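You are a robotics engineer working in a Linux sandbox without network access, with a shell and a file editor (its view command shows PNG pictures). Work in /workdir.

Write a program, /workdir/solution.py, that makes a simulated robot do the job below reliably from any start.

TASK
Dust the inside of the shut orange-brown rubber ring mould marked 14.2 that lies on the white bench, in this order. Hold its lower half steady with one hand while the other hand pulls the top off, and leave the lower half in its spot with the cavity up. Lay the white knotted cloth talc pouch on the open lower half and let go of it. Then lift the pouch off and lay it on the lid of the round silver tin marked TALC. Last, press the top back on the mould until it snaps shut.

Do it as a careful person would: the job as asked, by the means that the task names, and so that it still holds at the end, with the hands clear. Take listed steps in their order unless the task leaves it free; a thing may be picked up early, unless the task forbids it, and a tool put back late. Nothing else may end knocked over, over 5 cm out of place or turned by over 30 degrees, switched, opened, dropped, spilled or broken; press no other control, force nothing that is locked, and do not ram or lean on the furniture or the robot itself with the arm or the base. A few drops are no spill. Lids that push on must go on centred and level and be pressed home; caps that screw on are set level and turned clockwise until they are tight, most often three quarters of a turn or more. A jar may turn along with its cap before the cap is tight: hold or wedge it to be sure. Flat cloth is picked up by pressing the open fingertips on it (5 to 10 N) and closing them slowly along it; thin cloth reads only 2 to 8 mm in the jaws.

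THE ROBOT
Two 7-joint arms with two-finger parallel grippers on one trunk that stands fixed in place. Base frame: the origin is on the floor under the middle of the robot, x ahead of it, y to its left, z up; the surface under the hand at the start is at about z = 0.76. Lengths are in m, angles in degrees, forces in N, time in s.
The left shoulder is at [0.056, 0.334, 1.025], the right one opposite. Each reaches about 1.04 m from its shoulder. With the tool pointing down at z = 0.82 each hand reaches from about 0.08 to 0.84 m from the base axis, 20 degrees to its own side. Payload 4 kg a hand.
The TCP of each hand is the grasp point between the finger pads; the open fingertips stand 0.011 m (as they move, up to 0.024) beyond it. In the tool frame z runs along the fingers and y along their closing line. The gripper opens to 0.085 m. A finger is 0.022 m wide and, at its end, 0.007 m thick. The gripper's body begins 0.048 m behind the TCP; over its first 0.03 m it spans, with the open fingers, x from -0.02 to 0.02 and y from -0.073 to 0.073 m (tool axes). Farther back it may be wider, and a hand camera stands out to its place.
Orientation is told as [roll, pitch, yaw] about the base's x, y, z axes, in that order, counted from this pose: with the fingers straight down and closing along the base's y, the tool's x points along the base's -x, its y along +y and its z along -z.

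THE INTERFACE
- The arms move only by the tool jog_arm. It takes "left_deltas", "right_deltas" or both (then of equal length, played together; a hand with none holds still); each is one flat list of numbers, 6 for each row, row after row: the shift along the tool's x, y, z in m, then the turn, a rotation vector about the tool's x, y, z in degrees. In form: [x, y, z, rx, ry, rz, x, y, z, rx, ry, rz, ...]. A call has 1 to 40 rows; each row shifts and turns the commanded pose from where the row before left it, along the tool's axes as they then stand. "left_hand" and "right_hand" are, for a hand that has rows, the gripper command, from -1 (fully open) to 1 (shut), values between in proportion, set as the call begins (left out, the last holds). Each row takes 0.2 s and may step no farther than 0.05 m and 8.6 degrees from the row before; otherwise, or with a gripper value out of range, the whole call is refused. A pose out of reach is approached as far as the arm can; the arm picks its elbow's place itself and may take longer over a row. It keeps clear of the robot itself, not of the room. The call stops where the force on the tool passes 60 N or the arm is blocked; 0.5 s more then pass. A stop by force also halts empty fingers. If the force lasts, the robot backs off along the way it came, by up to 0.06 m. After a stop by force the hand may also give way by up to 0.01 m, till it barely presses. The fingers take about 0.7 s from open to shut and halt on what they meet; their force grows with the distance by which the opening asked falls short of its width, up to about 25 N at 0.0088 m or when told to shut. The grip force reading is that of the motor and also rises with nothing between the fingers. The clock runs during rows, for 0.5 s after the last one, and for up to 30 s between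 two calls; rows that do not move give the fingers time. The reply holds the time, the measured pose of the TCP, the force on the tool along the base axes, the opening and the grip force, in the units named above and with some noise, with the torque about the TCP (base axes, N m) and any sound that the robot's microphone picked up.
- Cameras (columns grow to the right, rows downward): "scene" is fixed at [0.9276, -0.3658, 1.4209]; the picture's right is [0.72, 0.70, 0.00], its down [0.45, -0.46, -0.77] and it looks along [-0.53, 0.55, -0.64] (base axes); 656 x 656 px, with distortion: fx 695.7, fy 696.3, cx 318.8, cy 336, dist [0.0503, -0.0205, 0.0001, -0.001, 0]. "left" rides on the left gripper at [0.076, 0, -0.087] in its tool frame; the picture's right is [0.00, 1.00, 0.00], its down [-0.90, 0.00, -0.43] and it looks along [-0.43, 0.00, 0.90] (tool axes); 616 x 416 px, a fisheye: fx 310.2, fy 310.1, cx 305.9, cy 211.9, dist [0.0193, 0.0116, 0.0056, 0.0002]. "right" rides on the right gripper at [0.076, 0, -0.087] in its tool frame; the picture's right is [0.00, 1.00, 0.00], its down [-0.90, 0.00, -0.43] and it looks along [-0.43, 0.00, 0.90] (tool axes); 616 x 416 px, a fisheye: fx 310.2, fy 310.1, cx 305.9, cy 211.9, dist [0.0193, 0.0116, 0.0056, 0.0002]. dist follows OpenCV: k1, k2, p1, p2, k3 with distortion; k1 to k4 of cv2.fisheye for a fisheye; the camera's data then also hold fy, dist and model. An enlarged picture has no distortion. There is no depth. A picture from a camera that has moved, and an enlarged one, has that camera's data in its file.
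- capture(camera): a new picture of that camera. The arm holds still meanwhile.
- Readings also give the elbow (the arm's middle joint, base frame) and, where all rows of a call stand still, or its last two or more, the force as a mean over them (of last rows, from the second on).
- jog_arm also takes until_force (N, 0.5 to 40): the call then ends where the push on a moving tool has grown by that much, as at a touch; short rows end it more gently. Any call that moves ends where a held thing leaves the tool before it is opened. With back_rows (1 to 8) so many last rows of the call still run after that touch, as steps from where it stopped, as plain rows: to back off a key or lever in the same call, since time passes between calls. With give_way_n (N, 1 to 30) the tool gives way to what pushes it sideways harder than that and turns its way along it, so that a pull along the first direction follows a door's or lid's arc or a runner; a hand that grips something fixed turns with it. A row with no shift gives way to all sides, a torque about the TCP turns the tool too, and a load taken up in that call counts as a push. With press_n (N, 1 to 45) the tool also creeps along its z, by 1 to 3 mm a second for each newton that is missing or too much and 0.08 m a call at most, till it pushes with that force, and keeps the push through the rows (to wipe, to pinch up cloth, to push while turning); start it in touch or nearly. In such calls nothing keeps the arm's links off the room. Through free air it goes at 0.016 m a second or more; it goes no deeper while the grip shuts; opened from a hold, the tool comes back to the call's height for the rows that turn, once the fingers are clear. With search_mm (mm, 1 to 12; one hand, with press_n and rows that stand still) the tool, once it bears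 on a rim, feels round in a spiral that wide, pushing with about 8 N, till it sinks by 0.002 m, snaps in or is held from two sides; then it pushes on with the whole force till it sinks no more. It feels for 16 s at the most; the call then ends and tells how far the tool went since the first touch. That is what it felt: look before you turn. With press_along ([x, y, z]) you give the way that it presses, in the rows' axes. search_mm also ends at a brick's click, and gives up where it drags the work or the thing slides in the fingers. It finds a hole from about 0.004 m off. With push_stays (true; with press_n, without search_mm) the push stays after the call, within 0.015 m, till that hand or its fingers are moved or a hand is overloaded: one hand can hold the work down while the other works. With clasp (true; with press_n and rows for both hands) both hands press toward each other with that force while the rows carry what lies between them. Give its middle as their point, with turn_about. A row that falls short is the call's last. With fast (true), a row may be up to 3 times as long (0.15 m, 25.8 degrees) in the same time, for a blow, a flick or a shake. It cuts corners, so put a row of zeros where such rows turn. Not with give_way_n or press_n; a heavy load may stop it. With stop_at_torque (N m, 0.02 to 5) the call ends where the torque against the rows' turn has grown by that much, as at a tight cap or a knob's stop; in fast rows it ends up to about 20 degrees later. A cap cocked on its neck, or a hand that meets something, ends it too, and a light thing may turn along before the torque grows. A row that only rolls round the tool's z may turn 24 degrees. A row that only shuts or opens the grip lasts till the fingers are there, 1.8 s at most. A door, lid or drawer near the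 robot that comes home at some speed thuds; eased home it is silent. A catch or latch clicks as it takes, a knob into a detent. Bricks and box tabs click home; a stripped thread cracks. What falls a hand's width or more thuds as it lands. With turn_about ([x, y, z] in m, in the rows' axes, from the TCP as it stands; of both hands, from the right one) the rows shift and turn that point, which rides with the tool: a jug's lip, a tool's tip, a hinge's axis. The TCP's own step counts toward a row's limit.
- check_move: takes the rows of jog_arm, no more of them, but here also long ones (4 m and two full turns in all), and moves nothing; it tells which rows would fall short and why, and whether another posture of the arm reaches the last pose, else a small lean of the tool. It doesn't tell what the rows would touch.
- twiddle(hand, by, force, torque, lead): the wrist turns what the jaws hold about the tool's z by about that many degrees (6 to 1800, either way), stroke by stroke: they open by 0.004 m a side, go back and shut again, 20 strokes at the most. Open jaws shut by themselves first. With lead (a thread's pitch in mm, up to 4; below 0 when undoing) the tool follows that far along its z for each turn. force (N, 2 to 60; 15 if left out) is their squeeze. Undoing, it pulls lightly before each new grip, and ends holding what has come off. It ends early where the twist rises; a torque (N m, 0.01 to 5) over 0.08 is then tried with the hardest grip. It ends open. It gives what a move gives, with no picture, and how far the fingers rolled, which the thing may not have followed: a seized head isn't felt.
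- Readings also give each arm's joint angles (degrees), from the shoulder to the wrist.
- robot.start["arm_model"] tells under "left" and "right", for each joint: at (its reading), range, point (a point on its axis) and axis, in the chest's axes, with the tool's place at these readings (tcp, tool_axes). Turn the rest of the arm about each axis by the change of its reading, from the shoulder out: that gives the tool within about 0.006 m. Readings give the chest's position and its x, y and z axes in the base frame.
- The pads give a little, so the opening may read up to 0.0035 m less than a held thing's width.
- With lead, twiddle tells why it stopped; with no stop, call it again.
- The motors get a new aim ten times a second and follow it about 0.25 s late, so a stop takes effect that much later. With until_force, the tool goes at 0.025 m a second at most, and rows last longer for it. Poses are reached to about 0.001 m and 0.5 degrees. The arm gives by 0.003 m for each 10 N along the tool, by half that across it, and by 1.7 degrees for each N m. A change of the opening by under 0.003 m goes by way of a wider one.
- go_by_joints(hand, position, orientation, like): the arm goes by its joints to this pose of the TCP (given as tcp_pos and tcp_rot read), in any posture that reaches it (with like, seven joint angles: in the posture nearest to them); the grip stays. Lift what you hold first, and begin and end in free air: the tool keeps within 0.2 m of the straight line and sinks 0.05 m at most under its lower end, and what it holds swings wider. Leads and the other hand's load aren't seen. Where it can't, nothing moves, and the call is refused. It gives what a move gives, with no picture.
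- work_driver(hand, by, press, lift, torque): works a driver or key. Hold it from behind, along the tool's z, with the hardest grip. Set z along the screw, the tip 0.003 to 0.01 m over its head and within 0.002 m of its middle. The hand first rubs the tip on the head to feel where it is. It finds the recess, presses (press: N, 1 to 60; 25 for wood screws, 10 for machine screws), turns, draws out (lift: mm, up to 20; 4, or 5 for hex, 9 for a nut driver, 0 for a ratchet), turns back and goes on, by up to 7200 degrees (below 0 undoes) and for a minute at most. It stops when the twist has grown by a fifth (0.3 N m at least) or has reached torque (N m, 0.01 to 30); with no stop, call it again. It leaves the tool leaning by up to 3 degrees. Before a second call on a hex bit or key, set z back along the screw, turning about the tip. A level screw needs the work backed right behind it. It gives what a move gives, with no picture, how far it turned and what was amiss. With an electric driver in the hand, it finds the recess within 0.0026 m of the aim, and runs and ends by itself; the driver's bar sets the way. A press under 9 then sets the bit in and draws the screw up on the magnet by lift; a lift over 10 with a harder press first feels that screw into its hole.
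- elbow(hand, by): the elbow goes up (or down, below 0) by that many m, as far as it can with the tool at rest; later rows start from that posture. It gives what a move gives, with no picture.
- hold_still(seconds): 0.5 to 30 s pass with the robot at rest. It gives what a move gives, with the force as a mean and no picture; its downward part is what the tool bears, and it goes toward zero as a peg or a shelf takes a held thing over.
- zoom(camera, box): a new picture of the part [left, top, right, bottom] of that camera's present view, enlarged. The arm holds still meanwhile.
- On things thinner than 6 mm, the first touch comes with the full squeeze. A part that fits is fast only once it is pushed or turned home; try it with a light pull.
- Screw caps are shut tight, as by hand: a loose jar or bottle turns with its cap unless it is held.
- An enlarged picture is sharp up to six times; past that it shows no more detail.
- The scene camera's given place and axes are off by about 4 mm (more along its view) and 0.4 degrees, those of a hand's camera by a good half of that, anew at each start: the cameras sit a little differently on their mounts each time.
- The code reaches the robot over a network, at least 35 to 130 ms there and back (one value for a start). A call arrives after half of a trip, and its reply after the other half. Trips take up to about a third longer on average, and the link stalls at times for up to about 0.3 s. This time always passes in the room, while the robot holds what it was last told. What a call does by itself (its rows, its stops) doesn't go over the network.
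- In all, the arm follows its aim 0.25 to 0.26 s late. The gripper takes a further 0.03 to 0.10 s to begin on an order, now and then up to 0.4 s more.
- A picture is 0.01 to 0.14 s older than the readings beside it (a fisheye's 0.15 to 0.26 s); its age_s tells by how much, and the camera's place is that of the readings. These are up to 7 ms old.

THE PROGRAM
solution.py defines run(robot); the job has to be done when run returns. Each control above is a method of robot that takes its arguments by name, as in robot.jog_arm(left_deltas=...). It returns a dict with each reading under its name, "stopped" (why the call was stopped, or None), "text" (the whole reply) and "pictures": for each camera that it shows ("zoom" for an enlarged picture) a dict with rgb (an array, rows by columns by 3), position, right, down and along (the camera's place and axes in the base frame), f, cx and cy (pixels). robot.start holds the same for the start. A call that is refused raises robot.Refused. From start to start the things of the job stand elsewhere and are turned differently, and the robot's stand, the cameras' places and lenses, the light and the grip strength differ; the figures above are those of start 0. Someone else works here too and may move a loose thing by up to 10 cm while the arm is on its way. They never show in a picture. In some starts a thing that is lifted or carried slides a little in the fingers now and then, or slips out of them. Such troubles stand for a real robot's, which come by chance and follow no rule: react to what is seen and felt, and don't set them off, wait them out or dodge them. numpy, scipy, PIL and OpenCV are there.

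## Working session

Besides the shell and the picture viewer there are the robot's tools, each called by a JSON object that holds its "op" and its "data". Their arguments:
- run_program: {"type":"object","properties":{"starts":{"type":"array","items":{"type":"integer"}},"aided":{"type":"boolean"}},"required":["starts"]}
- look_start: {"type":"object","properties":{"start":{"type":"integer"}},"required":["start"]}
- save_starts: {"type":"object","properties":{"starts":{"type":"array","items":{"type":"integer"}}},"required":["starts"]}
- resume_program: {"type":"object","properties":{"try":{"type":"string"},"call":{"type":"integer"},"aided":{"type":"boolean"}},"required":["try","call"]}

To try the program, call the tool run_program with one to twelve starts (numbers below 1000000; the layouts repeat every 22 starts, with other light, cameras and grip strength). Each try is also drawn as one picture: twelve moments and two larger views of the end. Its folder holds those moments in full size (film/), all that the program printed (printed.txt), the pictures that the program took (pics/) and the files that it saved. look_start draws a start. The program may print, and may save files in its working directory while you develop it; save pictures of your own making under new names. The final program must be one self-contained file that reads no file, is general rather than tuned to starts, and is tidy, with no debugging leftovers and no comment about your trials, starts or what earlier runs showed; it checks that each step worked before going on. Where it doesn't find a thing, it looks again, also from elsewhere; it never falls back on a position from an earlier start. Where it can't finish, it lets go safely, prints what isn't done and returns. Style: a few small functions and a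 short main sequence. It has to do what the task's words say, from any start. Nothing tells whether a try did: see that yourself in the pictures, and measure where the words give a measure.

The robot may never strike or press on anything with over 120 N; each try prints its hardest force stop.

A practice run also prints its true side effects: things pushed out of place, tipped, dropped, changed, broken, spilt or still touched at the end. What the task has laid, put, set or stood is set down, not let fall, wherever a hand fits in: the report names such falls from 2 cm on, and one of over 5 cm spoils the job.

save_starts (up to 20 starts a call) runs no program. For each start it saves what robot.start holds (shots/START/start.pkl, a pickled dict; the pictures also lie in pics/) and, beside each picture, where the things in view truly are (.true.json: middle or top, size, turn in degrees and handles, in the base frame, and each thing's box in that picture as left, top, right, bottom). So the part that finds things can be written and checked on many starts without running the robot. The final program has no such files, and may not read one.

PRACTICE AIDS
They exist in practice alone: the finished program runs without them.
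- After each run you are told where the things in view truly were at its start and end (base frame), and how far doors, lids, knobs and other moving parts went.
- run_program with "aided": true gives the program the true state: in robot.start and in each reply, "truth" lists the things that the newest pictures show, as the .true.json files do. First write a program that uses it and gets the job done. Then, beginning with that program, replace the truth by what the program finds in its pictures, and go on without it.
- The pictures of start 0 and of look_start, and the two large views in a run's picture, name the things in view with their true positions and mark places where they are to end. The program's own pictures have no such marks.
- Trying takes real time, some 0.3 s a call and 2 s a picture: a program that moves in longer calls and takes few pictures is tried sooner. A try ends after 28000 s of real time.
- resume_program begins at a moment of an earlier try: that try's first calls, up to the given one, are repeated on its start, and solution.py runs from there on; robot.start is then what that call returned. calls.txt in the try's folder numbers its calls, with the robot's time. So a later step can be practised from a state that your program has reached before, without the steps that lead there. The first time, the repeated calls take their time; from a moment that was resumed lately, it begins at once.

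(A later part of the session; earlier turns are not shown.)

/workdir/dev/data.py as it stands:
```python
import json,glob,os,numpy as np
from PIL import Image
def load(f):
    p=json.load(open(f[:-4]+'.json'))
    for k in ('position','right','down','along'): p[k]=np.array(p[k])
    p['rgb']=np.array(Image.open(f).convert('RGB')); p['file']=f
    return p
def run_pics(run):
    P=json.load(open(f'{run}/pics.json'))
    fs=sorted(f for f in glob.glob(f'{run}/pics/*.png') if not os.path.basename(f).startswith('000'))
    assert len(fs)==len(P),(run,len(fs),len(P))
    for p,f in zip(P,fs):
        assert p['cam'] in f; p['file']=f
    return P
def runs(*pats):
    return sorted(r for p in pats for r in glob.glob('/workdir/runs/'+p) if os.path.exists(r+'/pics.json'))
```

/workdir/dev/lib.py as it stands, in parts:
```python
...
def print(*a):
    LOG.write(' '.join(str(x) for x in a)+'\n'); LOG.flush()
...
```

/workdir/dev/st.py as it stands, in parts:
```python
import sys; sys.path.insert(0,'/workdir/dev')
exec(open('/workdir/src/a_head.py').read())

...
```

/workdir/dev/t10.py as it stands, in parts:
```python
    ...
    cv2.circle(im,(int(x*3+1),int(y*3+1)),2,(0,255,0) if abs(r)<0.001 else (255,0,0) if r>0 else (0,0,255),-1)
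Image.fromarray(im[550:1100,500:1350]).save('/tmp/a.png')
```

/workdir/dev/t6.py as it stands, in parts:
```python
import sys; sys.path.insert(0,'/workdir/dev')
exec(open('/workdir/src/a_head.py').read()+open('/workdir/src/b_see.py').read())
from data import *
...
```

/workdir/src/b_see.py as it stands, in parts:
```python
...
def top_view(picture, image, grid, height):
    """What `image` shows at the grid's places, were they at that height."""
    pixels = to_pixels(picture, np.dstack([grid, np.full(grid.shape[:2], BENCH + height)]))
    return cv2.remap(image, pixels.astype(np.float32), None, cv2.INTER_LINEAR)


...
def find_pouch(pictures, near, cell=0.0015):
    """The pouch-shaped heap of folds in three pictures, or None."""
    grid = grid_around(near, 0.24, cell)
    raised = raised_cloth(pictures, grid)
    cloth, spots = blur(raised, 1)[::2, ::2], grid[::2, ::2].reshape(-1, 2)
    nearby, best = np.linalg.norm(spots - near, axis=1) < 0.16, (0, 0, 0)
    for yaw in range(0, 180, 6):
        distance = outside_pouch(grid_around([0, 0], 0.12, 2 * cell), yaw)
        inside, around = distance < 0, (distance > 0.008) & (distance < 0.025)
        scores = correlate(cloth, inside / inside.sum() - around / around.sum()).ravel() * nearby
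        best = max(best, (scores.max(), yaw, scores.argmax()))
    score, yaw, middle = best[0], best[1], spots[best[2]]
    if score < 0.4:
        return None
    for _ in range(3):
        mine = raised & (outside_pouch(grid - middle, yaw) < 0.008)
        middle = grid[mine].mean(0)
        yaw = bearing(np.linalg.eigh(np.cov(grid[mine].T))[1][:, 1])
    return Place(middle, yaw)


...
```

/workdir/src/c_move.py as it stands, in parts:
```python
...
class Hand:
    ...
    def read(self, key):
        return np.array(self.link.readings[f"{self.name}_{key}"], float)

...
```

{"op": "run_program", "data": {"starts": [2006,2007,2008,2009,2010,2011,2012,2013]}}

```text
start 2006: the program ran to its end; ended at 205 s after 133 calls; force stops 0; side effects: none; picture: runs/038_start2006/film.png
truly, at the start (base frame, m): ring mould middle [0.47, -0.1, 0.77], turned -90.0 degrees; talc pouch middle [0.449, 0.021, 0.778]; talc tin lid middle [0.695, 0.1, 0.778], turned -90.0 degrees; mould top middle [0.47, -0.1, 0.786], turned -90.0 degrees; emergency stop middle [0.655, 0.363, 1.057], slid to 0.0 (shut 0.0, open 0.007); bench scale tare button middle [0.684, -0.325, 0.779], slid to -0.0 (shut 0.0, open 0.002); heat key middle [0.697, 0.409, 0.989], slid to -0.0 (shut 0.0, open 0.002); wax ring middle [0.691, -0.06, 0.767], turned -104.0 degrees; steel ring tray middle [0.7, -0.07, 0.768], turned -88.0 degrees; bench scale middle [0.77, -0.27, 0.769], turned -90.0 degrees; wax ring middle [0.696, -0.019, 0.767], turned -82.0 degrees; rubber stamp middle [0.69, -0.44, 0.796], turned -84.0 degrees; talc tin middle [0.695, 0.1, 0.771], turned -90.0 degrees
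truly, at the end (base frame, m): ring mould middle [0.471, -0.097, 0.77], turned -89.0 degrees; talc pouch middle [0.69, 0.097, 0.801]; talc tin lid middle [0.695, 0.1, 0.778], turned -90.0 degrees; mould top middle [0.471, -0.097, 0.786], turned -88.0 degrees; wax ring middle [0.691, -0.06, 0.767], turned -104.0 degrees; steel ring tray middle [0.7, -0.07, 0.768], turned -88.0 degrees; wax ring middle [0.696, -0.019, 0.767], turned -82.0 degrees; bench scale tare button middle [0.684, -0.325, 0.779], slid to -0.0 (shut 0.0, open 0.002); talc tin middle [0.695, 0.1, 0.771], turned -90.0 degrees; bench scale middle [0.77, -0.27, 0.769], turned -90.0 degrees; rubber stamp middle [0.69, -0.44, 0.796], turned -84.0 degrees; wax offcut middle [0.802, -0.003, 0.764], turned -50.0 degrees; ring size mandrel middle [0.87, -0.08, 0.837], turned -90.0 degrees
truly, parts that move: emergency stop slides from 0 (shut) to 7 (open) mm: 0 at the start, 0 to 0 on the way, 0 at the end; bench scale tare button slides from 0 (shut) to 2 (open) mm: -0 at the start, -0 to -0 on the way, -0 at the end; heat key slides from 0 (shut) to 2 (open) mm: -0 at the start, -0 to -0 on the way, -0 at the end; second unit drawer slides from 0 (shut) to 370 (open) mm: 0 at the start, 0 to 0 on the way, 0 at the end
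shut_mould: the right hand was stopped in row 3 (right hand): the held thing left the tool; the commanded pose is now the measured one
Done.

start 2007: the program ran to its end; ended at 193 s after 122 calls; force stops 0; side effects: none; picture: runs/038_start2007/film.png
truly, at the start (base frame, m): ring mould middle [0.52, -0.15, 0.77], turned -90.0 degrees; talc pouch middle [0.47, 0.033, 0.778]; talc tin lid middle [0.745, 0.05, 0.778], turned -90.0 degrees; mould top middle [0.52, -0.15, 0.786], turned -90.0 degrees; emergency stop middle [0.705, 0.313, 1.057], slid to 0.0 (shut 0.0, open 0.007); power switch middle [0.695, 0.322, 0.964], turned to 90.0 degrees (shut 0.0, open 90.0); bench scale tare button middle [0.734, -0.375, 0.779], slid to -0.0 (shut 0.0, open 0.002); wax ring middle [0.741, -0.11, 0.767], turned -104.0 degrees; steel ring tray middle [0.75, -0.12, 0.768], turned -88.0 degrees; wax ring middle [0.746, -0.069, 0.767], turned -82.0 degrees; fan key middle [0.767, 0.381, 0.989], slid to -0.0 (shut 0.0, open 0.002); rubber stamp middle [0.74, -0.49, 0.796], turned -84.0 degrees; bench scale middle [0.82, -0.32, 0.769], turned -90.0 degrees; back key middle [0.786, 0.403, 0.989], slid to -0.0 (shut 0.0, open 0.002); talc tin middle [0.745, 0.05, 0.771], turned -90.0 degrees; time plus key middle [0.782, 0.407, 0.963], slid to -0.0 (shut 0.0, open 0.002)
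truly, at the end (base frame, m): ring mould middle [0.52, -0.15, 0.77], turned -89.0 degrees; talc pouch middle [0.744, 0.062, 0.801]; talc tin lid middle [0.745, 0.05, 0.778], turned -90.0 degrees; mould top middle [0.52, -0.15, 0.786], turned -89.0 degrees; wax ring middle [0.741, -0.11, 0.767], turned -104.0 degrees; steel ring tray middle [0.75, -0.12, 0.768], turned -88.0 degrees; wax ring middle [0.746, -0.069, 0.767], turned -82.0 degrees; bench scale tare button middle [0.734, -0.375, 0.779], slid to -0.0 (shut 0.0, open 0.002); talc tin middle [0.745, 0.05, 0.771], turned -90.0 degrees; bench scale middle [0.82, -0.32, 0.769], turned -90.0 degrees; rubber stamp middle [0.74, -0.49, 0.796], turned -84.0 degrees; wax offcut middle [0.852, -0.053, 0.764], turned -50.0 degrees; ring size mandrel middle [0.92, -0.13, 0.837], turned -90.0 degrees
truly, parts that move: emergency stop slides from 0 (shut) to 7 (open) mm: 0 at the start, 0 to 0 on the way, 0 at the end; power switch turns from 0 (shut) to 90 (open) degrees: 90 at the start, 90 to 90 on the way, 90 at the end; bench scale tare button slides from 0 (shut) to 2 (open) mm: -0 at the start, -0 to -0 on the way, -0 at the end; fan key slides from 0 (shut) to 2 (open) mm: -0 at the start, -0 to -0 on the way, -0 at the end; back key slides from 0 (shut) to 2 (open) mm: -0 at the start, -0 to -0 on the way, -0 at the end; time plus key slides from 0 (shut) to 2 (open) mm: -0 at the start, -0 to -0 on the way, -0 at the end; top unit drawer slides from 0 (shut) to 370 (open) mm: -0 at the start, -0 to -0 on the way, -0 at the end; second unit drawer slides from 0 (shut) to 370 (open) mm: 0 at the start, 0 to 0 on the way, 0 at the end
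Done.

start 2008: the program ran to its end; ended at 176 s after 114 calls; force stops 0; side effects: none; picture: runs/038_start2008/film.png
truly, at the start (base frame, m): ring mould middle [0.52, -0.1, 0.77], turned -90.0 degrees; talc pouch middle [0.562, 0.122, 0.778]; talc tin lid middle [0.745, 0.1, 0.778], turned -90.0 degrees; power switch middle [0.695, 0.372, 0.964], turned to 90.0 degrees (shut 0.0, open 90.0); mould top middle [0.52, -0.1, 0.786], turned -90.0 degrees; bench scale tare button middle [0.734, -0.325, 0.779], slid to -0.0 (shut 0.0, open 0.002); zero key middle [0.743, 0.413, 0.963], slid to -0.0 (shut 0.0, open 0.002); heat key middle [0.747, 0.41, 0.989], slid to -0.0 (shut 0.0, open 0.002); time minus key middle [0.762, 0.435, 0.963], slid to -0.0 (shut 0.0, open 0.002); fan key middle [0.767, 0.432, 0.989], slid to -0.0 (shut 0.0, open 0.002); rubber stamp middle [0.74, -0.44, 0.796], turned -84.0 degrees; talc tin middle [0.745, 0.1, 0.771], turned -90.0 degrees; time plus key middle [0.782, 0.457, 0.963], slid to -0.0 (shut 0.0, open 0.002); back key middle [0.786, 0.453, 0.989], slid to -0.0 (shut 0.0, open 0.002); third program key middle [0.778, 0.461, 0.936], slid to -0.0 (shut 0.0, open 0.002); bench scale middle [0.82, -0.27, 0.769], turned -90.0 degrees
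truly, at the end (base frame, m): ring mould middle [0.52, -0.1, 0.77], turned -90.0 degrees; talc pouch middle [0.752, 0.112, 0.801]; talc tin lid middle [0.745, 0.1, 0.778], turned -90.0 degrees; mould top middle [0.52, -0.1, 0.786], turned -90.0 degrees; wax ring middle [0.741, -0.06, 0.767], turned -104.0 degrees; steel ring tray middle [0.75, -0.07, 0.768], turned -88.0 degrees; wax ring middle [0.746, -0.019, 0.767], turned -82.0 degrees; bench scale tare button middle [0.734, -0.325, 0.779], slid to -0.0 (shut 0.0, open 0.002); talc tin middle [0.745, 0.1, 0.771], turned -90.0 degrees; bench scale middle [0.82, -0.27, 0.769], turned -90.0 degrees; rubber stamp middle [0.74, -0.44, 0.796], turned -84.0 degrees; wax offcut middle [0.852, -0.003, 0.764], turned -50.0 degrees; ring size mandrel middle [0.92, -0.08, 0.837], turned -90.0 degrees; wax offcut middle [0.881, 0.129, 0.767], turned -80.0 degrees
truly, parts that move: power switch turns from 0 (shut) to 90 (open) degrees: 90 at the start, 90 to 90 on the way, 90 at the end; bench scale tare button slides from 0 (shut) to 2 (open) mm: -0 at the start, -0 to -0 on the way, -0 at the end; zero key slides from 0 (shut) to 2 (open) mm: -0 at the start, -0 to -0 on the way, -0 at the end; heat key slides from 0 (shut) to 2 (open) mm: -0 at the start, -0 to -0 on the way, -0 at the end; time minus key slides from 0 (shut) to 2 (open) mm: -0 at the start, -0 to -0 on the way, -0 at the end; fan key slides from 0 (shut) to 2 (open) mm: -0 at the start, -0 to -0 on the way, -0 at the end; time plus key slides from 0 (shut) to 2 (open) mm: -0 at the start, -0 to -0 on the way, -0 at the end; back key slides from 0 (shut) to 2 (open) mm: -0 at the start, -0 to -0 on the way, -0 at the end
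Done.

start 2009: the program ran to its end; ended at 181 s after 119 calls; force stops 0; side effects: none; picture: runs/038_start2009/film.png
truly, at the start (base frame, m): ring mould middle [0.57, -0.1, 0.77], turned -90.0 degrees; talc pouch middle [0.579, 0.258, 0.778]; talc tin lid middle [0.795, 0.1, 0.778], turned -90.0 degrees; mould top middle [0.57, -0.1, 0.786], turned -90.0 degrees; bench scale tare button middle [0.784, -0.325, 0.779], slid to -0.0 (shut 0.0, open 0.002); wax ring middle [0.791, -0.06, 0.767], turned -104.0 degrees; power switch middle [0.745, 0.372, 0.964], turned to 90.0 degrees (shut 0.0, open 90.0); steel ring tray middle [0.8, -0.07, 0.768], turned -88.0 degrees; wax ring middle [0.796, -0.019, 0.767], turned -82.0 degrees; rubber stamp middle [0.79, -0.44, 0.796], turned -84.0 degrees; bench scale middle [0.87, -0.27, 0.769], turned -90.0 degrees
truly, at the end (base frame, m): ring mould middle [0.568, -0.099, 0.77], turned -90.0 degrees; talc pouch middle [0.801, 0.098, 0.801]; talc tin lid middle [0.795, 0.1, 0.778], turned -90.0 degrees; mould top middle [0.568, -0.099, 0.786], turned -90.0 degrees; wax ring middle [0.791, -0.06, 0.767], turned -104.0 degrees; steel ring tray middle [0.8, -0.07, 0.768], turned -88.0 degrees; wax ring middle [0.796, -0.019, 0.767], turned -82.0 degrees; bench scale tare button middle [0.784, -0.325, 0.779], slid to -0.0 (shut 0.0, open 0.002); talc tin middle [0.795, 0.1, 0.771], turned -90.0 degrees; bench scale middle [0.87, -0.27, 0.769], turned -90.0 degrees; rubber stamp middle [0.79, -0.44, 0.796], turned -84.0 degrees; wax offcut middle [0.902, -0.003, 0.764], turned -50.0 degrees; ring size mandrel middle [0.97, -0.08, 0.837], turned -90.0 degrees
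truly, parts that move: bench scale tare button slides from 0 (shut) to 2 (open) mm: -0 at the start, -0 to -0 on the way, -0 at the end; power switch turns from 0 (shut) to 90 (open) degrees: 90 at the start, 90 to 90 on the way, 90 at the end; top unit drawer slides from 0 (shut) to 370 (open) mm: -0 at the start, -0 to -0 on the way, -0 at the end; second unit drawer slides from 0 (shut) to 370 (open) mm: 0 at the start, 0 to 0 on the way, 0 at the end
Done.

start 2010: the program ran to its end; ended at 213 s after 145 calls; force stops 0; side effects: none; picture: runs/038_start2010/film.png
truly, at the start (base frame, m): ring mould middle [0.52, -0.1, 0.77], turned -90.0 degrees; talc pouch middle [0.555, 0.306, 0.778]; talc tin lid middle [0.745, 0.1, 0.778], turned -90.0 degrees; mould top middle [0.52, -0.1, 0.786], turned -90.0 degrees; heat key middle [0.747, 0.409, 0.989], slid to -0.0 (shut 0.0, open 0.002); wax ring middle [0.741, -0.06, 0.767], turned -104.0 degrees; fan key middle [0.767, 0.431, 0.989], slid to -0.0 (shut 0.0, open 0.002); time minus key middle [0.762, 0.435, 0.963], slid to -0.0 (shut 0.0, open 0.002); bench scale tare button middle [0.734, -0.325, 0.779], slid to -0.0 (shut 0.0, open 0.002); steel ring tray middle [0.75, -0.07, 0.768], turned -88.0 degrees; wax ring middle [0.746, -0.019, 0.767], turned -82.0 degrees; back key middle [0.786, 0.453, 0.989], slid to -0.0 (shut 0.0, open 0.002); time plus key middle [0.782, 0.457, 0.963], slid to -0.0 (shut 0.0, open 0.002); third program key middle [0.778, 0.461, 0.936], slid to -0.0 (shut 0.0, open 0.002); talc tin middle [0.745, 0.1, 0.771], turned -90.0 degrees; bench scale middle [0.82, -0.27, 0.769], turned -90.0 degrees
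truly, at the end (base frame, m): ring mould middle [0.521, -0.099, 0.77], turned -90.0 degrees; talc pouch middle [0.747, 0.098, 0.801]; talc tin lid middle [0.745, 0.1, 0.778], turned -90.0 degrees; mould top middle [0.521, -0.099, 0.786], turned -90.0 degrees; wax ring middle [0.741, -0.06, 0.767], turned -104.0 degrees; steel ring tray middle [0.75, -0.07, 0.768], turned -88.0 degrees; wax ring middle [0.746, -0.019, 0.767], turned -82.0 degrees; bench scale tare button middle [0.734, -0.325, 0.779], slid to -0.0 (shut 0.0, open 0.002); talc tin middle [0.745, 0.1, 0.771], turned -90.0 degrees; bench scale middle [0.82, -0.27, 0.769], turned -90.0 degrees; rubber stamp middle [0.74, -0.44, 0.796], turned -84.0 degrees; wax offcut middle [0.852, -0.003, 0.764], turned -50.0 degrees; ring size mandrel middle [0.92, -0.08, 0.837], turned -90.0 degrees; wax offcut middle [0.881, 0.129, 0.767], turned -80.0 degrees
truly, parts that move: heat key slides from 0 (shut) to 2 (open) mm: -0 at the start, -0 to -0 on the way, -0 at the end; fan key slides from 0 (shut) to 2 (open) mm: -0 at the start, -0 to -0 on the way, -0 at the end; time minus key slides from 0 (shut) to 2 (open) mm: -0 at the start, -0 to -0 on the way, -0 at the end; bench scale tare button slides from 0 (shut) to 2 (open) mm: -0 at the start, -0 to -0 on the way, -0 at the end; back key slides from 0 (shut) to 2 (open) mm: -0 at the start, -0 to -0 on the way, -0 at the end; time plus key slides from 0 (shut) to 2 (open) mm: -0 at the start, -0 to -0 on the way, -0 at the end; third program key slides from 0 (shut) to 2 (open) mm: -0 at the start, -0 to -0 on the way, -0 at the end; power switch turns from 0 (shut) to 90 (open) degrees: 90 at the start, 90 to 90 on the way, 90 at the end
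open_mould: the left hand was stopped in row 6 (left hand): the held thing left the tool; the commanded pose is now the measured one
Done.

start 2011: the program ran to its end; ended at 299 s after 178 calls; force stops 1, the hardest at 60 N; side effects: none; picture: runs/038_start2011/film.png
truly, at the start (base frame, m): ring mould middle [0.57, -0.1, 0.77], turned -90.0 degrees; talc pouch middle [0.667, 0.291, 0.778]; talc tin lid middle [0.795, 0.1, 0.778], turned -90.0 degrees; mould top middle [0.57, -0.1, 0.786], turned -90.0 degrees; power switch middle [0.745, 0.372, 0.964], turned to 90.0 degrees (shut 0.0, open 90.0); wax ring middle [0.791, -0.06, 0.767], turned -104.0 degrees; steel ring tray middle [0.8, -0.07, 0.768], turned -88.0 degrees; wax ring middle [0.796, -0.019, 0.767], turned -82.0 degrees; bench scale tare button middle [0.784, -0.325, 0.779], slid to -0.0 (shut 0.0, open 0.002); bench scale middle [0.87, -0.27, 0.769], turned -90.0 degrees; talc tin middle [0.795, 0.1, 0.771], turned -90.0 degrees; stop key middle [0.856, 0.475, 0.989], slid to -0.0 (shut 0.0, open 0.002)
truly, at the end (base frame, m): ring mould middle [0.569, -0.1, 0.77], turned -90.0 degrees; talc pouch middle [0.667, 0.291, 0.778]; talc tin lid middle [0.795, 0.1, 0.778], turned -90.0 degrees; talc tin middle [0.795, 0.1, 0.771], turned -90.0 degrees; wax ring middle [0.796, -0.019, 0.767], turned -82.0 degrees; wax offcut middle [0.931, 0.129, 0.767], turned -80.0 degrees; wax ring middle [0.791, -0.06, 0.767], turned -104.0 degrees; scrap wax tub middle [0.95, 0.11, 0.787], turned -95.0 degrees; wax offcut middle [0.952, 0.089, 0.767], turned -120.0 degrees; wax offcut middle [0.902, -0.003, 0.764], turned -50.0 degrees; steel ring tray middle [0.8,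 -0.07, 0.768], turned -88.0 degrees; wax offcut middle [0.973, 0.133, 0.767], turned 80.0 degrees; ring size mandrel middle [0.97, -0.08, 0.837], turned -90.0 degrees; rubber stamp middle [0.79, -0.44, 0.796], turned -84.0 degrees; ink pad middle [0.82, -0.58, 0.768], turned -90.0 degrees; mould top middle [0.571, -0.209, 0.769], turned -90.0 degrees
truly, parts that move: power switch turns from 0 (shut) to 90 (open) degrees: 90 at the start, 90 to 90 on the way, 90 at the end; bench scale tare button slides from 0 (shut) to 2 (open) mm: -0 at the start, -0 to -0 on the way, -0 at the end; stop key slides from 0 (shut) to 2 (open) mm: -0 at the start, -0 to -0 on the way, -0 at the end; top unit drawer slides from 0 (shut) to 370 (open) mm: -0 at the start, -0 to -0 on the way, -0 at the end; second unit drawer slides from 0 (shut) to 370 (open) mm: 0 at the start, 0 to 0 on the way, 0 at the end
dust_mould: the left hand was stopped in row 10 (left hand): the force on the tool passed its limit at 60 N (the readings are from after the stop); the commanded pose is now the measured one
dust_mould: the left hand was stopped in row 10 (left hand): the arm was blocked (forearm on something outside); the commanded pose is now the measured one
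dust_mould: the left hand was stopped in row 11 (left hand): the arm was blocked; the commanded pose is now the measured one
dust_mould: the left hand was stopped in row 10 (left hand): the arm was blocked (forearm on something outside); the commanded pose is now the measured one
dust_mould: the left hand was stopped in row 11 (left hand): the arm was blocked (forearm on something outside); the commanded pose is now the measured one
dust_mould: the left hand was stopped in row 10 (left hand): the arm was blocked (forearm on something outside); the commanded pose is now the measured one
dust_mould: the left hand was stopped in row 10 (left hand): the arm was blocked (forearm on something outside); the commanded pose is now the measured one
dust_mould: the left hand was stopped in row 10 (left hand): the arm was blocked (forearm on something outside); the commanded pose is now the measured one
dust_mould: the left hand was stopped in row 10 (left hand): the arm was blocked (forearm on something outside); the commanded pose is now the measured one
dust_mould: the left hand was stopped in row 10 (left hand): the arm was blocked (forearm on something outside); the commanded pose is now the measured one
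Not done: lay the pouch on the lower half; lay the pouch on the tin; press the top back on

start 2012: the program ran to its end; ended at 178 s after 117 calls; force stops 0; side effects: none; picture: runs/038_start2012/film.png
truly, at the start (base frame, m): ring mould middle [0.52, -0.1, 0.77], turned -90.0 degrees; talc pouch middle [0.492, 0.08, 0.778]; talc tin lid middle [0.745, 0.1, 0.778], turned -90.0 degrees; mould top middle [0.52, -0.1, 0.786], turned -90.0 degrees; emergency stop middle [0.705, 0.363, 1.057], slid to 0.0 (shut 0.0, open 0.007); power switch middle [0.695, 0.372, 0.964], turned to 90.0 degrees (shut 0.0, open 90.0); bench scale tare button middle [0.734, -0.325, 0.779], slid to -0.0 (shut 0.0, open 0.002); wax ring middle [0.741, -0.06, 0.767], turned -104.0 degrees; steel ring tray middle [0.75, -0.07, 0.768], turned -88.0 degrees; rubber stamp middle [0.74, -0.44, 0.796], turned -84.0 degrees; wax ring middle [0.746, -0.019, 0.767], turned -82.0 degrees; talc tin middle [0.745, 0.1, 0.771], turned -90.0 degrees; bench scale middle [0.82, -0.27, 0.769], turned -90.0 degrees
truly, at the end (base frame, m): ring mould middle [0.52, -0.1, 0.77], turned -90.0 degrees; talc pouch middle [0.745, 0.1, 0.801]; talc tin lid middle [0.745, 0.1, 0.778], turned -90.0 degrees; mould top middle [0.52, -0.1, 0.786], turned -89.0 degrees; wax ring middle [0.741, -0.06, 0.767], turned -104.0 degrees; steel ring tray middle [0.75, -0.07, 0.768], turned -88.0 degrees; wax ring middle [0.746, -0.019, 0.767], turned -82.0 degrees; bench scale tare button middle [0.734, -0.325, 0.779], slid to -0.0 (shut 0.0, open 0.002); talc tin middle [0.745, 0.1, 0.771], turned -90.0 degrees; bench scale middle [0.82, -0.27, 0.769], turned -90.0 degrees; rubber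 stamp middle [0.74, -0.44, 0.796], turned -84.0 degrees; wax offcut middle [0.852, -0.003, 0.764], turned -50.0 degrees; ring size mandrel middle [0.92, -0.08, 0.837], turned -90.0 degrees; wax offcut middle [0.881, 0.129, 0.767], turned -80.0 degrees
truly, parts that move: emergency stop slides from 0 (shut) to 7 (open) mm: 0 at the start, 0 to 0 on the way, 0 at the end; power switch turns from 0 (shut) to 90 (open) degrees: 90 at the start, 90 to 90 on the way, 90 at the end; bench scale tare button slides from 0 (shut) to 2 (open) mm: -0 at the start, -0 to -0 on the way, -0 at the end; top unit drawer slides from 0 (shut) to 370 (open) mm: -0 at the start, -0 to -0 on the way, -0 at the end; second unit drawer slides from 0 (shut) to 370 (open) mm: 0 at the start, 0 to 0 on the way, 0 at the end
Done.

start 2013: the program ran to its end; ended at 399 s after 294 calls; force stops 0; side effects: none; picture: runs/038_start2013/film.png
truly, at the start (base frame, m): ring mould middle [0.57, -0.1, 0.77], turned -90.0 degrees; talc pouch middle [0.633, 0.088, 0.778]; talc tin lid middle [0.795, 0.1, 0.778], turned -90.0 degrees; mould top middle [0.57, -0.1, 0.786], turned -90.0 degrees; wax ring middle [0.791, -0.06, 0.767], turned -104.0 degrees; bench scale tare button middle [0.784, -0.325, 0.779], slid to -0.0 (shut 0.0, open 0.002); emergency stop middle [0.755, 0.363, 1.057], slid to 0.0 (shut 0.0, open 0.007); steel ring tray middle [0.8, -0.07, 0.768], turned -88.0 degrees; wax ring middle [0.796, -0.019, 0.767], turned -82.0 degrees; power switch middle [0.745, 0.372, 0.964], turned to 90.0 degrees (shut 0.0, open 90.0); bench scale middle [0.87, -0.27, 0.769], turned -90.0 degrees; rubber stamp middle [0.79, -0.44, 0.796], turned -84.0 degrees
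truly, at the end (base frame, m): ring mould middle [0.57, -0.098, 0.77], turned -89.0 degrees; talc pouch middle [0.789, 0.098, 0.801]; talc tin lid middle [0.795, 0.1, 0.778], turned -90.0 degrees; mould top middle [0.57, -0.098, 0.786], turned -90.0 degrees; wax ring middle [0.791, -0.06, 0.767], turned -104.0 degrees; steel ring tray middle [0.8, -0.07, 0.768], turned -88.0 degrees; wax ring middle [0.796, -0.019, 0.767], turned -82.0 degrees; bench scale tare button middle [0.784, -0.325, 0.779], slid to -0.0 (shut 0.0, open 0.002); talc tin middle [0.795, 0.1, 0.771], turned -90.0 degrees; bench scale middle [0.87, -0.27, 0.769], turned -90.0 degrees; rubber stamp middle [0.79, -0.44, 0.796], turned -84.0 degrees; wax offcut middle [0.902, -0.003, 0.764], turned -50.0 degrees; ring size mandrel middle [0.97, -0.08, 0.837], turned -90.0 degrees
truly, parts that move: bench scale tare button slides from 0 (shut) to 2 (open) mm: -0 at the start, -0 to -0 on the way, -0 at the end; emergency stop slides from 0 (shut) to 7 (open) mm: 0 at the start, 0 to 0 on the way, 0 at the end; power switch turns from 0 (shut) to 90 (open) degrees: 90 at the start, 90 to 90 on the way, 90 at the end; heat key slides from 0 (shut) to 2 (open) mm: -0 at the start, -0 to -0 on the way, -0 at the end; top unit drawer slides from 0 (shut) to 370 (open) mm: -0 at the start, -0 to -0 on the way, -0 at the end; second unit drawer slides from 0 (shut) to 370 (open) mm: 0 at the start, 0 to 0 on the way, 0 at the end; zero key slides from 0 (shut) to 2 (open) mm: -0 at the start, -0 to -0 on the way, -0 at the end; time minus key slides from 0 (shut) to 2 (open) mm: -0 at the start, -0 to -0 on the way, -0 at the end
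put_pouch_on_tin: the left hand fell short of its aim
put_pouch_on_tin: the hand missed the pouch
put_pouch_on_tin: the left hand was stopped in row 10 (left hand): the arm was blocked (forearm on something outside); the commanded pose is now the measured one
put_pouch_on_tin: the hand missed the pouch
put_pouch_on_tin: the hand missed the pouch
put_pouch_on_tin: the hand missed the pouch
put_pouch_on_tin: the left hand fell short of its aim
put_pouch_on_tin: the hand missed the pouch
put_pouch_on_tin: the hand missed the pouch
Done.
```

View /workdir/runs/038_start2011/film.png

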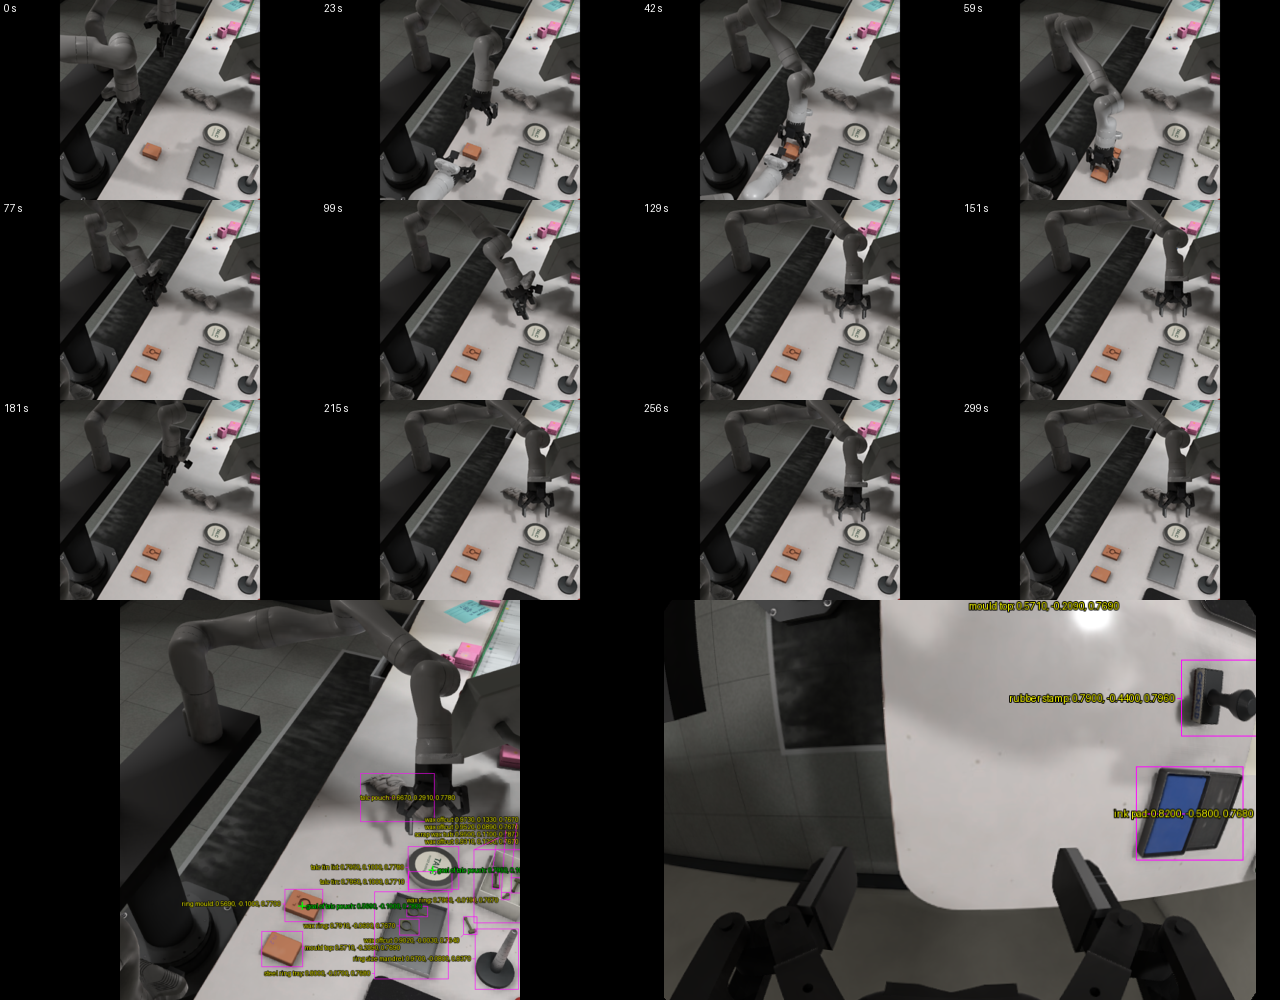

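View /workdir/runs/038_start2013/film.png

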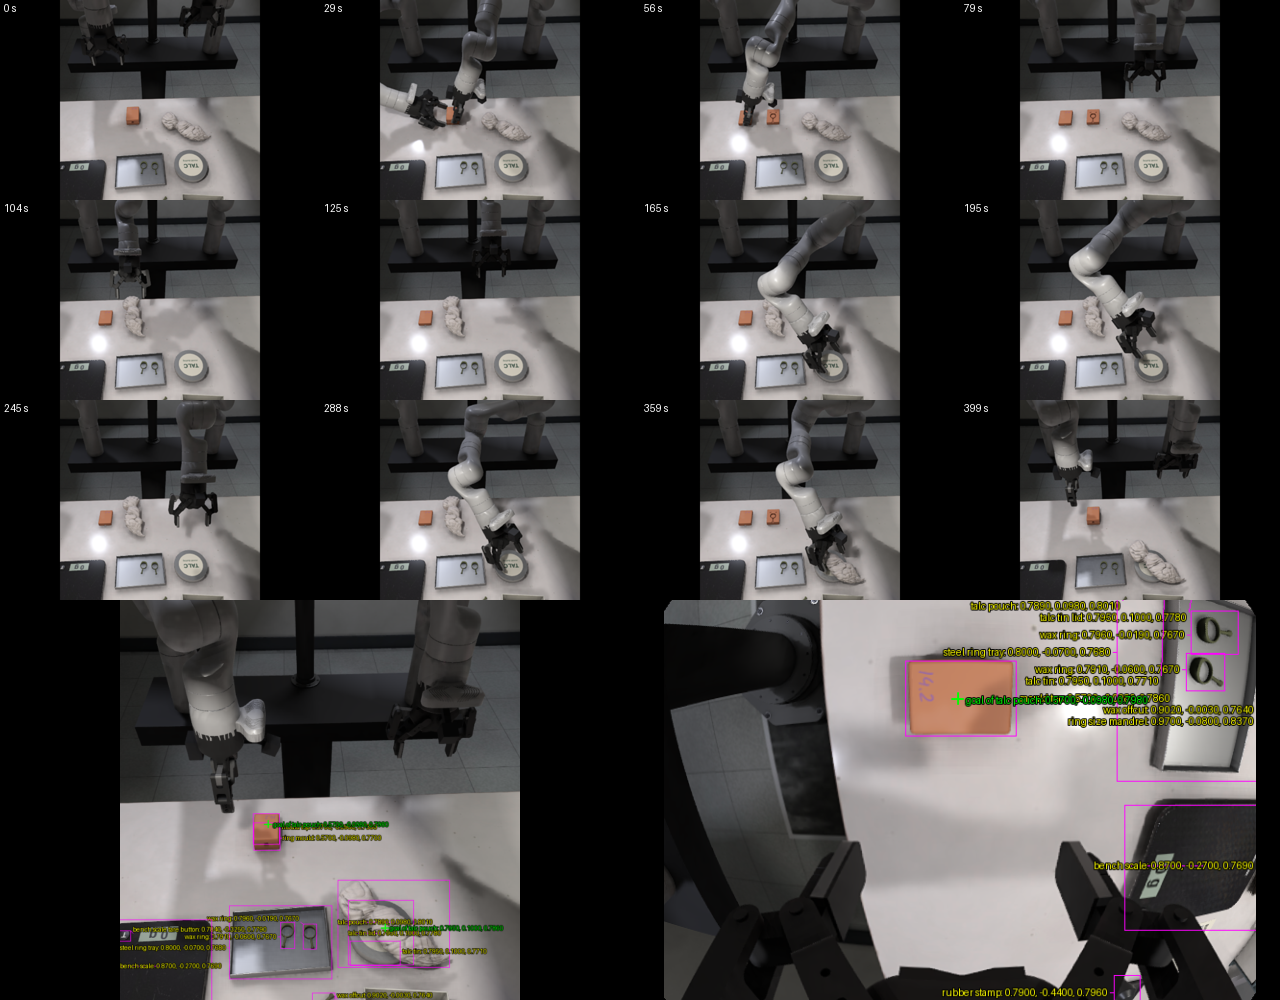

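```bash
cd /workdir; ls runs/038_start2011 runs/038_start2011/film; ls runs/038_start2011/pics | grep png | tr '\n' ' '; echo; sed -n 36,75p runs/038_start2011/calls.txt | tr '\n' ';'; echo; ls runs/038_start2013/pics | grep png | tr '\n' ' '; cat dev/panel.py
```

```text
runs/038_start2011:
calls.txt
film
film.png
pics
printed.txt
solution.py

runs/038_start2011/film:
00_0s.png
01_23s.png
02_42s.png
03_59s.png
04_77s.png
05_99s.png
06_129s.png
07_151s.png
08_181s.png
09_215s.png
10_256s.png
11_299s.png
000_left.png 000_right.png 000_scene.png 002_right.png 004_right.png 007_right.png 010_right.png 014_right.png 020_right.png 050_right.png 052_right.png 057_left.png 059_left.png 061_left.png 064_left.png 066_left.png 068_left.png 071_left.png 073_left.png 075_left.png 078_left.png 080_left.png 082_left.png 089_right.png 093_left.png 095_left.png 097_left.png 104_right.png 107_left.png 110_left.png 112_left.png 118_right.png 122_left.png 124_left.png 126_left.png 132_right.png 136_left.png 138_left.png 140_left.png 147_right.png 151_left.png 153_left.png 155_left.png 161_right.png 165_left.png 167_left.png 169_left.png 175_right.png 178_left.png 180_left.png 182_left.png 188_right.png 191_left.png 194_left.png 196_left.png 201_right.png 205_left.png 207_left.png 209_left.png 
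36 61.7 s jog_arm;37 62.9 s jog_arm;38 66.2 s jog_arm;39 69.4 s jog_arm;40 69.5 s capture;41 71.1 s jog_arm;42 71.3 s capture;43 75.0 s jog_arm;44 76.7 s jog_arm;45 76.8 s capture;46 78.1 s jog_arm;47 78.2 s capture;48 79.5 s jog_arm;49 79.6 s capture;50 85.2 s jog_arm;51 85.4 s capture;52 86.6 s jog_arm;53 86.7 s capture;54 88.0 s jog_arm;55 88.1 s capture;56 92.6 s jog_arm;57 92.7 s capture;58 93.9 s jog_arm;59 94.1 s capture;60 95.3 s jog_arm;61 95.5 s capture;62 99.3 s jog_arm;63 99.4 s capture;64 100.7 s jog_arm;65 100.8 s capture;66 102.0 s jog_arm;67 102.1 s capture;68 107.2 s jog_arm;69 108.3 s jog_arm;70 111.2 s jog_arm;71 114.2 s jog_arm;72 114.4 s capture;73 118.1 s jog_arm;74 120.5 s jog_arm;75 120.6 s capture;
000_left.png 000_right.png 000_scene.png 002_right.png 004_right.png 006_right.png 009_right.png 013_right.png 019_right.png 048_right.png 050_right.png 054_left.png 056_left.png 058_left.png 061_left.png 063_left.png 065_left.png 080_left.png 082_left.png 084_left.png 087_left.png 089_left.png 091_left.png 093_left.png 096_left.png 098_left.png 100_left.png 103_left.png 105_left.png 107_left.png 109_left.png 112_left.png 114_left.png 116_left.png 118_left.png 121_left.png 123_left.png 128_left.png 130_left.png 132_left.png 134_left.png 145_left.png 147_left.png 149_left.png 151_left.png 156_left.png 158_left.png 160_left.png 162_left.png 172_left.png 174_left.png 176_left.png 178_left.png 186_left.png 188_left.png 190_left.png 192_left.png 201_left.png 204_left.png 206_left.png 208_left.png 211_left.png 213_left.png 215_left.png 218_left.png 228_left.png 230_left.png 232_left.png 234_left.png 243_left.png 245_left.png 247_left.png 249_left.png 251_left.png 254_left.png 256_left.png 258_left.png 260_left.png 262_left.png 264_left.png 266_left.png 268_left.png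 271_left.png 273_left.png 275_left.png 277_left.png 279_left.png 281_left.png 283_left.png 285_left.png 287_left.png 300_left.png 302_left.png 304_left.png 307_right.png 319_right.png 331_right.png import pickle,json,sys
sys.path.insert(0,'dev')
import os; os.chdir('/tmp')
from lib import *
os.chdir('/workdir')
from PIL import Image
n=np.array([-0.73,0.65,0.21]); n/=np.linalg.norm(n); u=np.cross(n,[0,0,-1.]); u/=np.linalg.norm(u); u*=np.sign(u[0]); v=np.cross(n,u); v*=np.sign(v[2])
O=np.array([0.745,0.461,0.99])-[0.52,-0.05,0]
u0,u1,v0,v1,d=[float(a) for a in sys.argv[1:6]]
C=np.array([O+a*u+b*v-c*n for a in (u0,u1) for b in (v0,v1) for c in (0.002,d)])
sys.stdout.write(str(C.round(3))+'\n')
ims=[]
for i in [6,9,17,18,20,15]:
    s=pickle.load(open(f'shots/{i}/start.pkl','rb')); pic=s['pictures']['scene']
    M=np.array([t for t in json.load(open(f'shots/{i}/pics/000_scene.true.json'))['things'] if t['name']=='ring mould'][0]['centre']); M[2]=0
    im=(255*(pic['rgb']/255.)**0.6).astype(np.uint8).copy()
    q=project(pic,C+M)
    for a in range(8):
        for b in (1,2,4):
            if a^b>a: cv2.line(im,tuple(int(x) for x in q[a]),tuple(int(x) for x in q[a^b]),(0,255,0),1)
    ims.append(im[:,256:])
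Image.fromarray(np.vstack([np.hstack(ims[:3]),np.hstack(ims[3:])])).resize((900,984)).save('view/a.png')
```

```bash
cd /workdir && cat > dev/t16.py <<'X'
import sys,glob; sys.path.insert(0,'dev')
exec(open('src/a_head.py').read()+open('src/b_see.py').read().replace("    if score < 0.4:","    D.update(score=score,raised=raised,grid=grid,m=middle,yaw=yaw)\n    if score < 0.4:"))
from data import *
D={}
run=sys.argv[1]; ims=[]
for tri in sys.argv[2:]:
    pics=[load(f'runs/{run}/pics/{n}_left.png') for n in tri.split(',')]
    near=pics[0]['position'][:2]+[0.04,0]
    pitch=None
    p=find_pouch(pics,near)
    print(tri,'cam',[q['position'].round(3).tolist() for q in pics],'score %.2f'%D['score'],D['m'].round(3),D['yaw'],p and (p.xy.round(3),round(p.yaw)))
    tv=top_view(pics[0],pics[0]['rgb'],D['grid'],0.03).copy()
    tv2=tv.copy(); tv2[D['raised']]=(tv2[D['raised']]*0.5+[0,120,0]).astype(np.uint8)
    ims.append(np.vstack([tv[::-1,::-1],tv2[::-1,::-1]]))
Image.fromarray(np.hstack(ims)).save('/tmp/a.png')
X
python3 dev/t16.py 038_start2011 057,059,061 064,066,068 071,073,075 078,080,082 093,095,097
```

```text
057,059,061 cam [[0.554, 0.081, 1.034], [0.513, 0.107, 1.035], [0.513, 0.055, 1.033]] score 0.12 [0.627 0.237] 102 None
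064,066,068 cam [[0.555, 0.24, 1.032], [0.514, 0.265, 1.033], [0.514, 0.214, 1.034]] score 0.26 [0.643 0.282] 156 None
071,073,075 cam [[0.67, 0.061, 1.037], [0.626, 0.086, 1.033], [0.627, 0.034, 1.033]] score 0.56 [0.808 0.097] 156 (array([0.802, 0.1  ]), 155)
078,080,082 cam [[0.765, 0.099, 1.034], [0.721, 0.126, 1.036], [0.72, 0.074, 1.033]] score 0.45 [0.805 0.078] 108 (array([0.795, 0.09 ]), 108)
093,095,097 cam [[0.754, 0.091, 1.033], [0.716, 0.115, 1.034], [0.714, 0.065, 1.035]] score 0.43 [0.798 0.091] 96 (array([0.793, 0.096]), 104)
```

View /tmp/a.png

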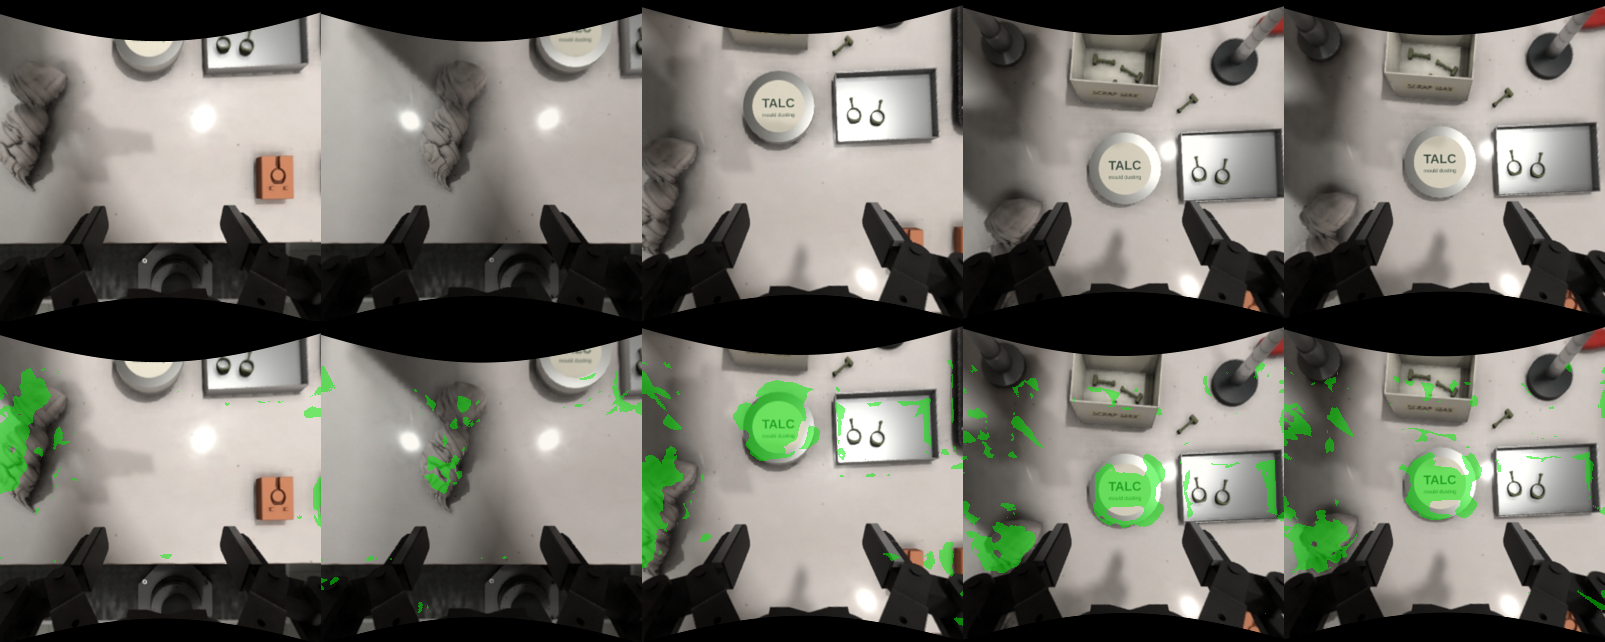

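```bash
cd /workdir && python3 dev/t16.py 038_start2013 080,082,084 089,091,093 096,098,100 103,105,107 112,114,116; python3 - <<'X'
from PIL import Image
import json
ims=[Image.open(f'runs/038_start2011/pics/{n}_left.png') for n in ('064','066','068')]+[Image.open(f'runs/038_start2013/pics/{n}_left.png') for n in ('089','091','093')]
o=Image.new('RGB',(1848,832)); [o.paste(im,(616*(i%3),416*(i//3))) for i,im in enumerate(ims)]; o.save('/tmp/b.png')
for n in ('064','066','068'): print(open(f'runs/038_start2011/pics/{n}_left.json').read())
X
```

```text
080,082,084 cam [[0.543, -0.099, 1.033], [0.504, -0.075, 1.033], [0.504, -0.126, 1.034]] score 0.74 [ 0.577 -0.099] 12 (array([ 0.568, -0.1  ]), -171)
089,091,093 cam [[0.736, 0.099, 1.036], [0.544, -0.102, 1.033], [0.504, -0.077, 1.034]] score 0.02 [0.674 0.195] 90 None
096,098,100 cam [[0.503, -0.125, 1.032], [0.555, 0.08, 1.034], [0.515, 0.106, 1.034]] score 0.47 [ 0.558 -0.101] 6 (array([ 0.557, -0.098]), -168)
103,105,107 cam [[0.513, 0.055, 1.034], [0.556, 0.24, 1.036], [0.514, 0.265, 1.031]] score 0.22 [ 0.631 -0.077] 168 None
112,114,116 cam [[0.67, 0.058, 1.035], [0.627, 0.086, 1.035], [0.628, 0.034, 1.034]] score 0.51 [0.815 0.094] 156 (array([0.803, 0.099]), 156)
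{"position": [0.555, 0.2397, 1.0322], "right": [0.0003, -1.0, 0.0018], "down": [-0.9984, -0.0004, -0.0566], "along": [0.0566, -0.0018, -0.9984], "f": 310.2, "cx": 305.9, "cy": 211.9, "fy": 310.1, "dist": [0.0193, 0.0116, 0.0056, 0.0002], "model": "fisheye", "age_s": 0.229}
{"position": [0.5144, 0.2646, 1.0329], "right": [0.0007, -1.0, 0.0019], "down": [-0.9984, -0.0008, -0.0566], "along": [0.0566, -0.0019, -0.9984], "f": 310.2, "cx": 305.9, "cy": 211.9, "fy": 310.1, "dist": [0.0193, 0.0116, 0.0056, 0.0002], "model": "fisheye", "age_s": 0.204}
{"position": [0.5142, 0.2142, 1.0343], "right": [0.0027, -1.0, -0.0004], "down": [-0.998, -0.0027, -0.0629], "along": [0.0629, 0.0006, -0.998], "f": 310.2, "cx": 305.9, "cy": 211.9, "fy": 310.1, "dist": [0.0193, 0.0116, 0.0056, 0.0002], "model": "fisheye", "age_s": 0.226}
```

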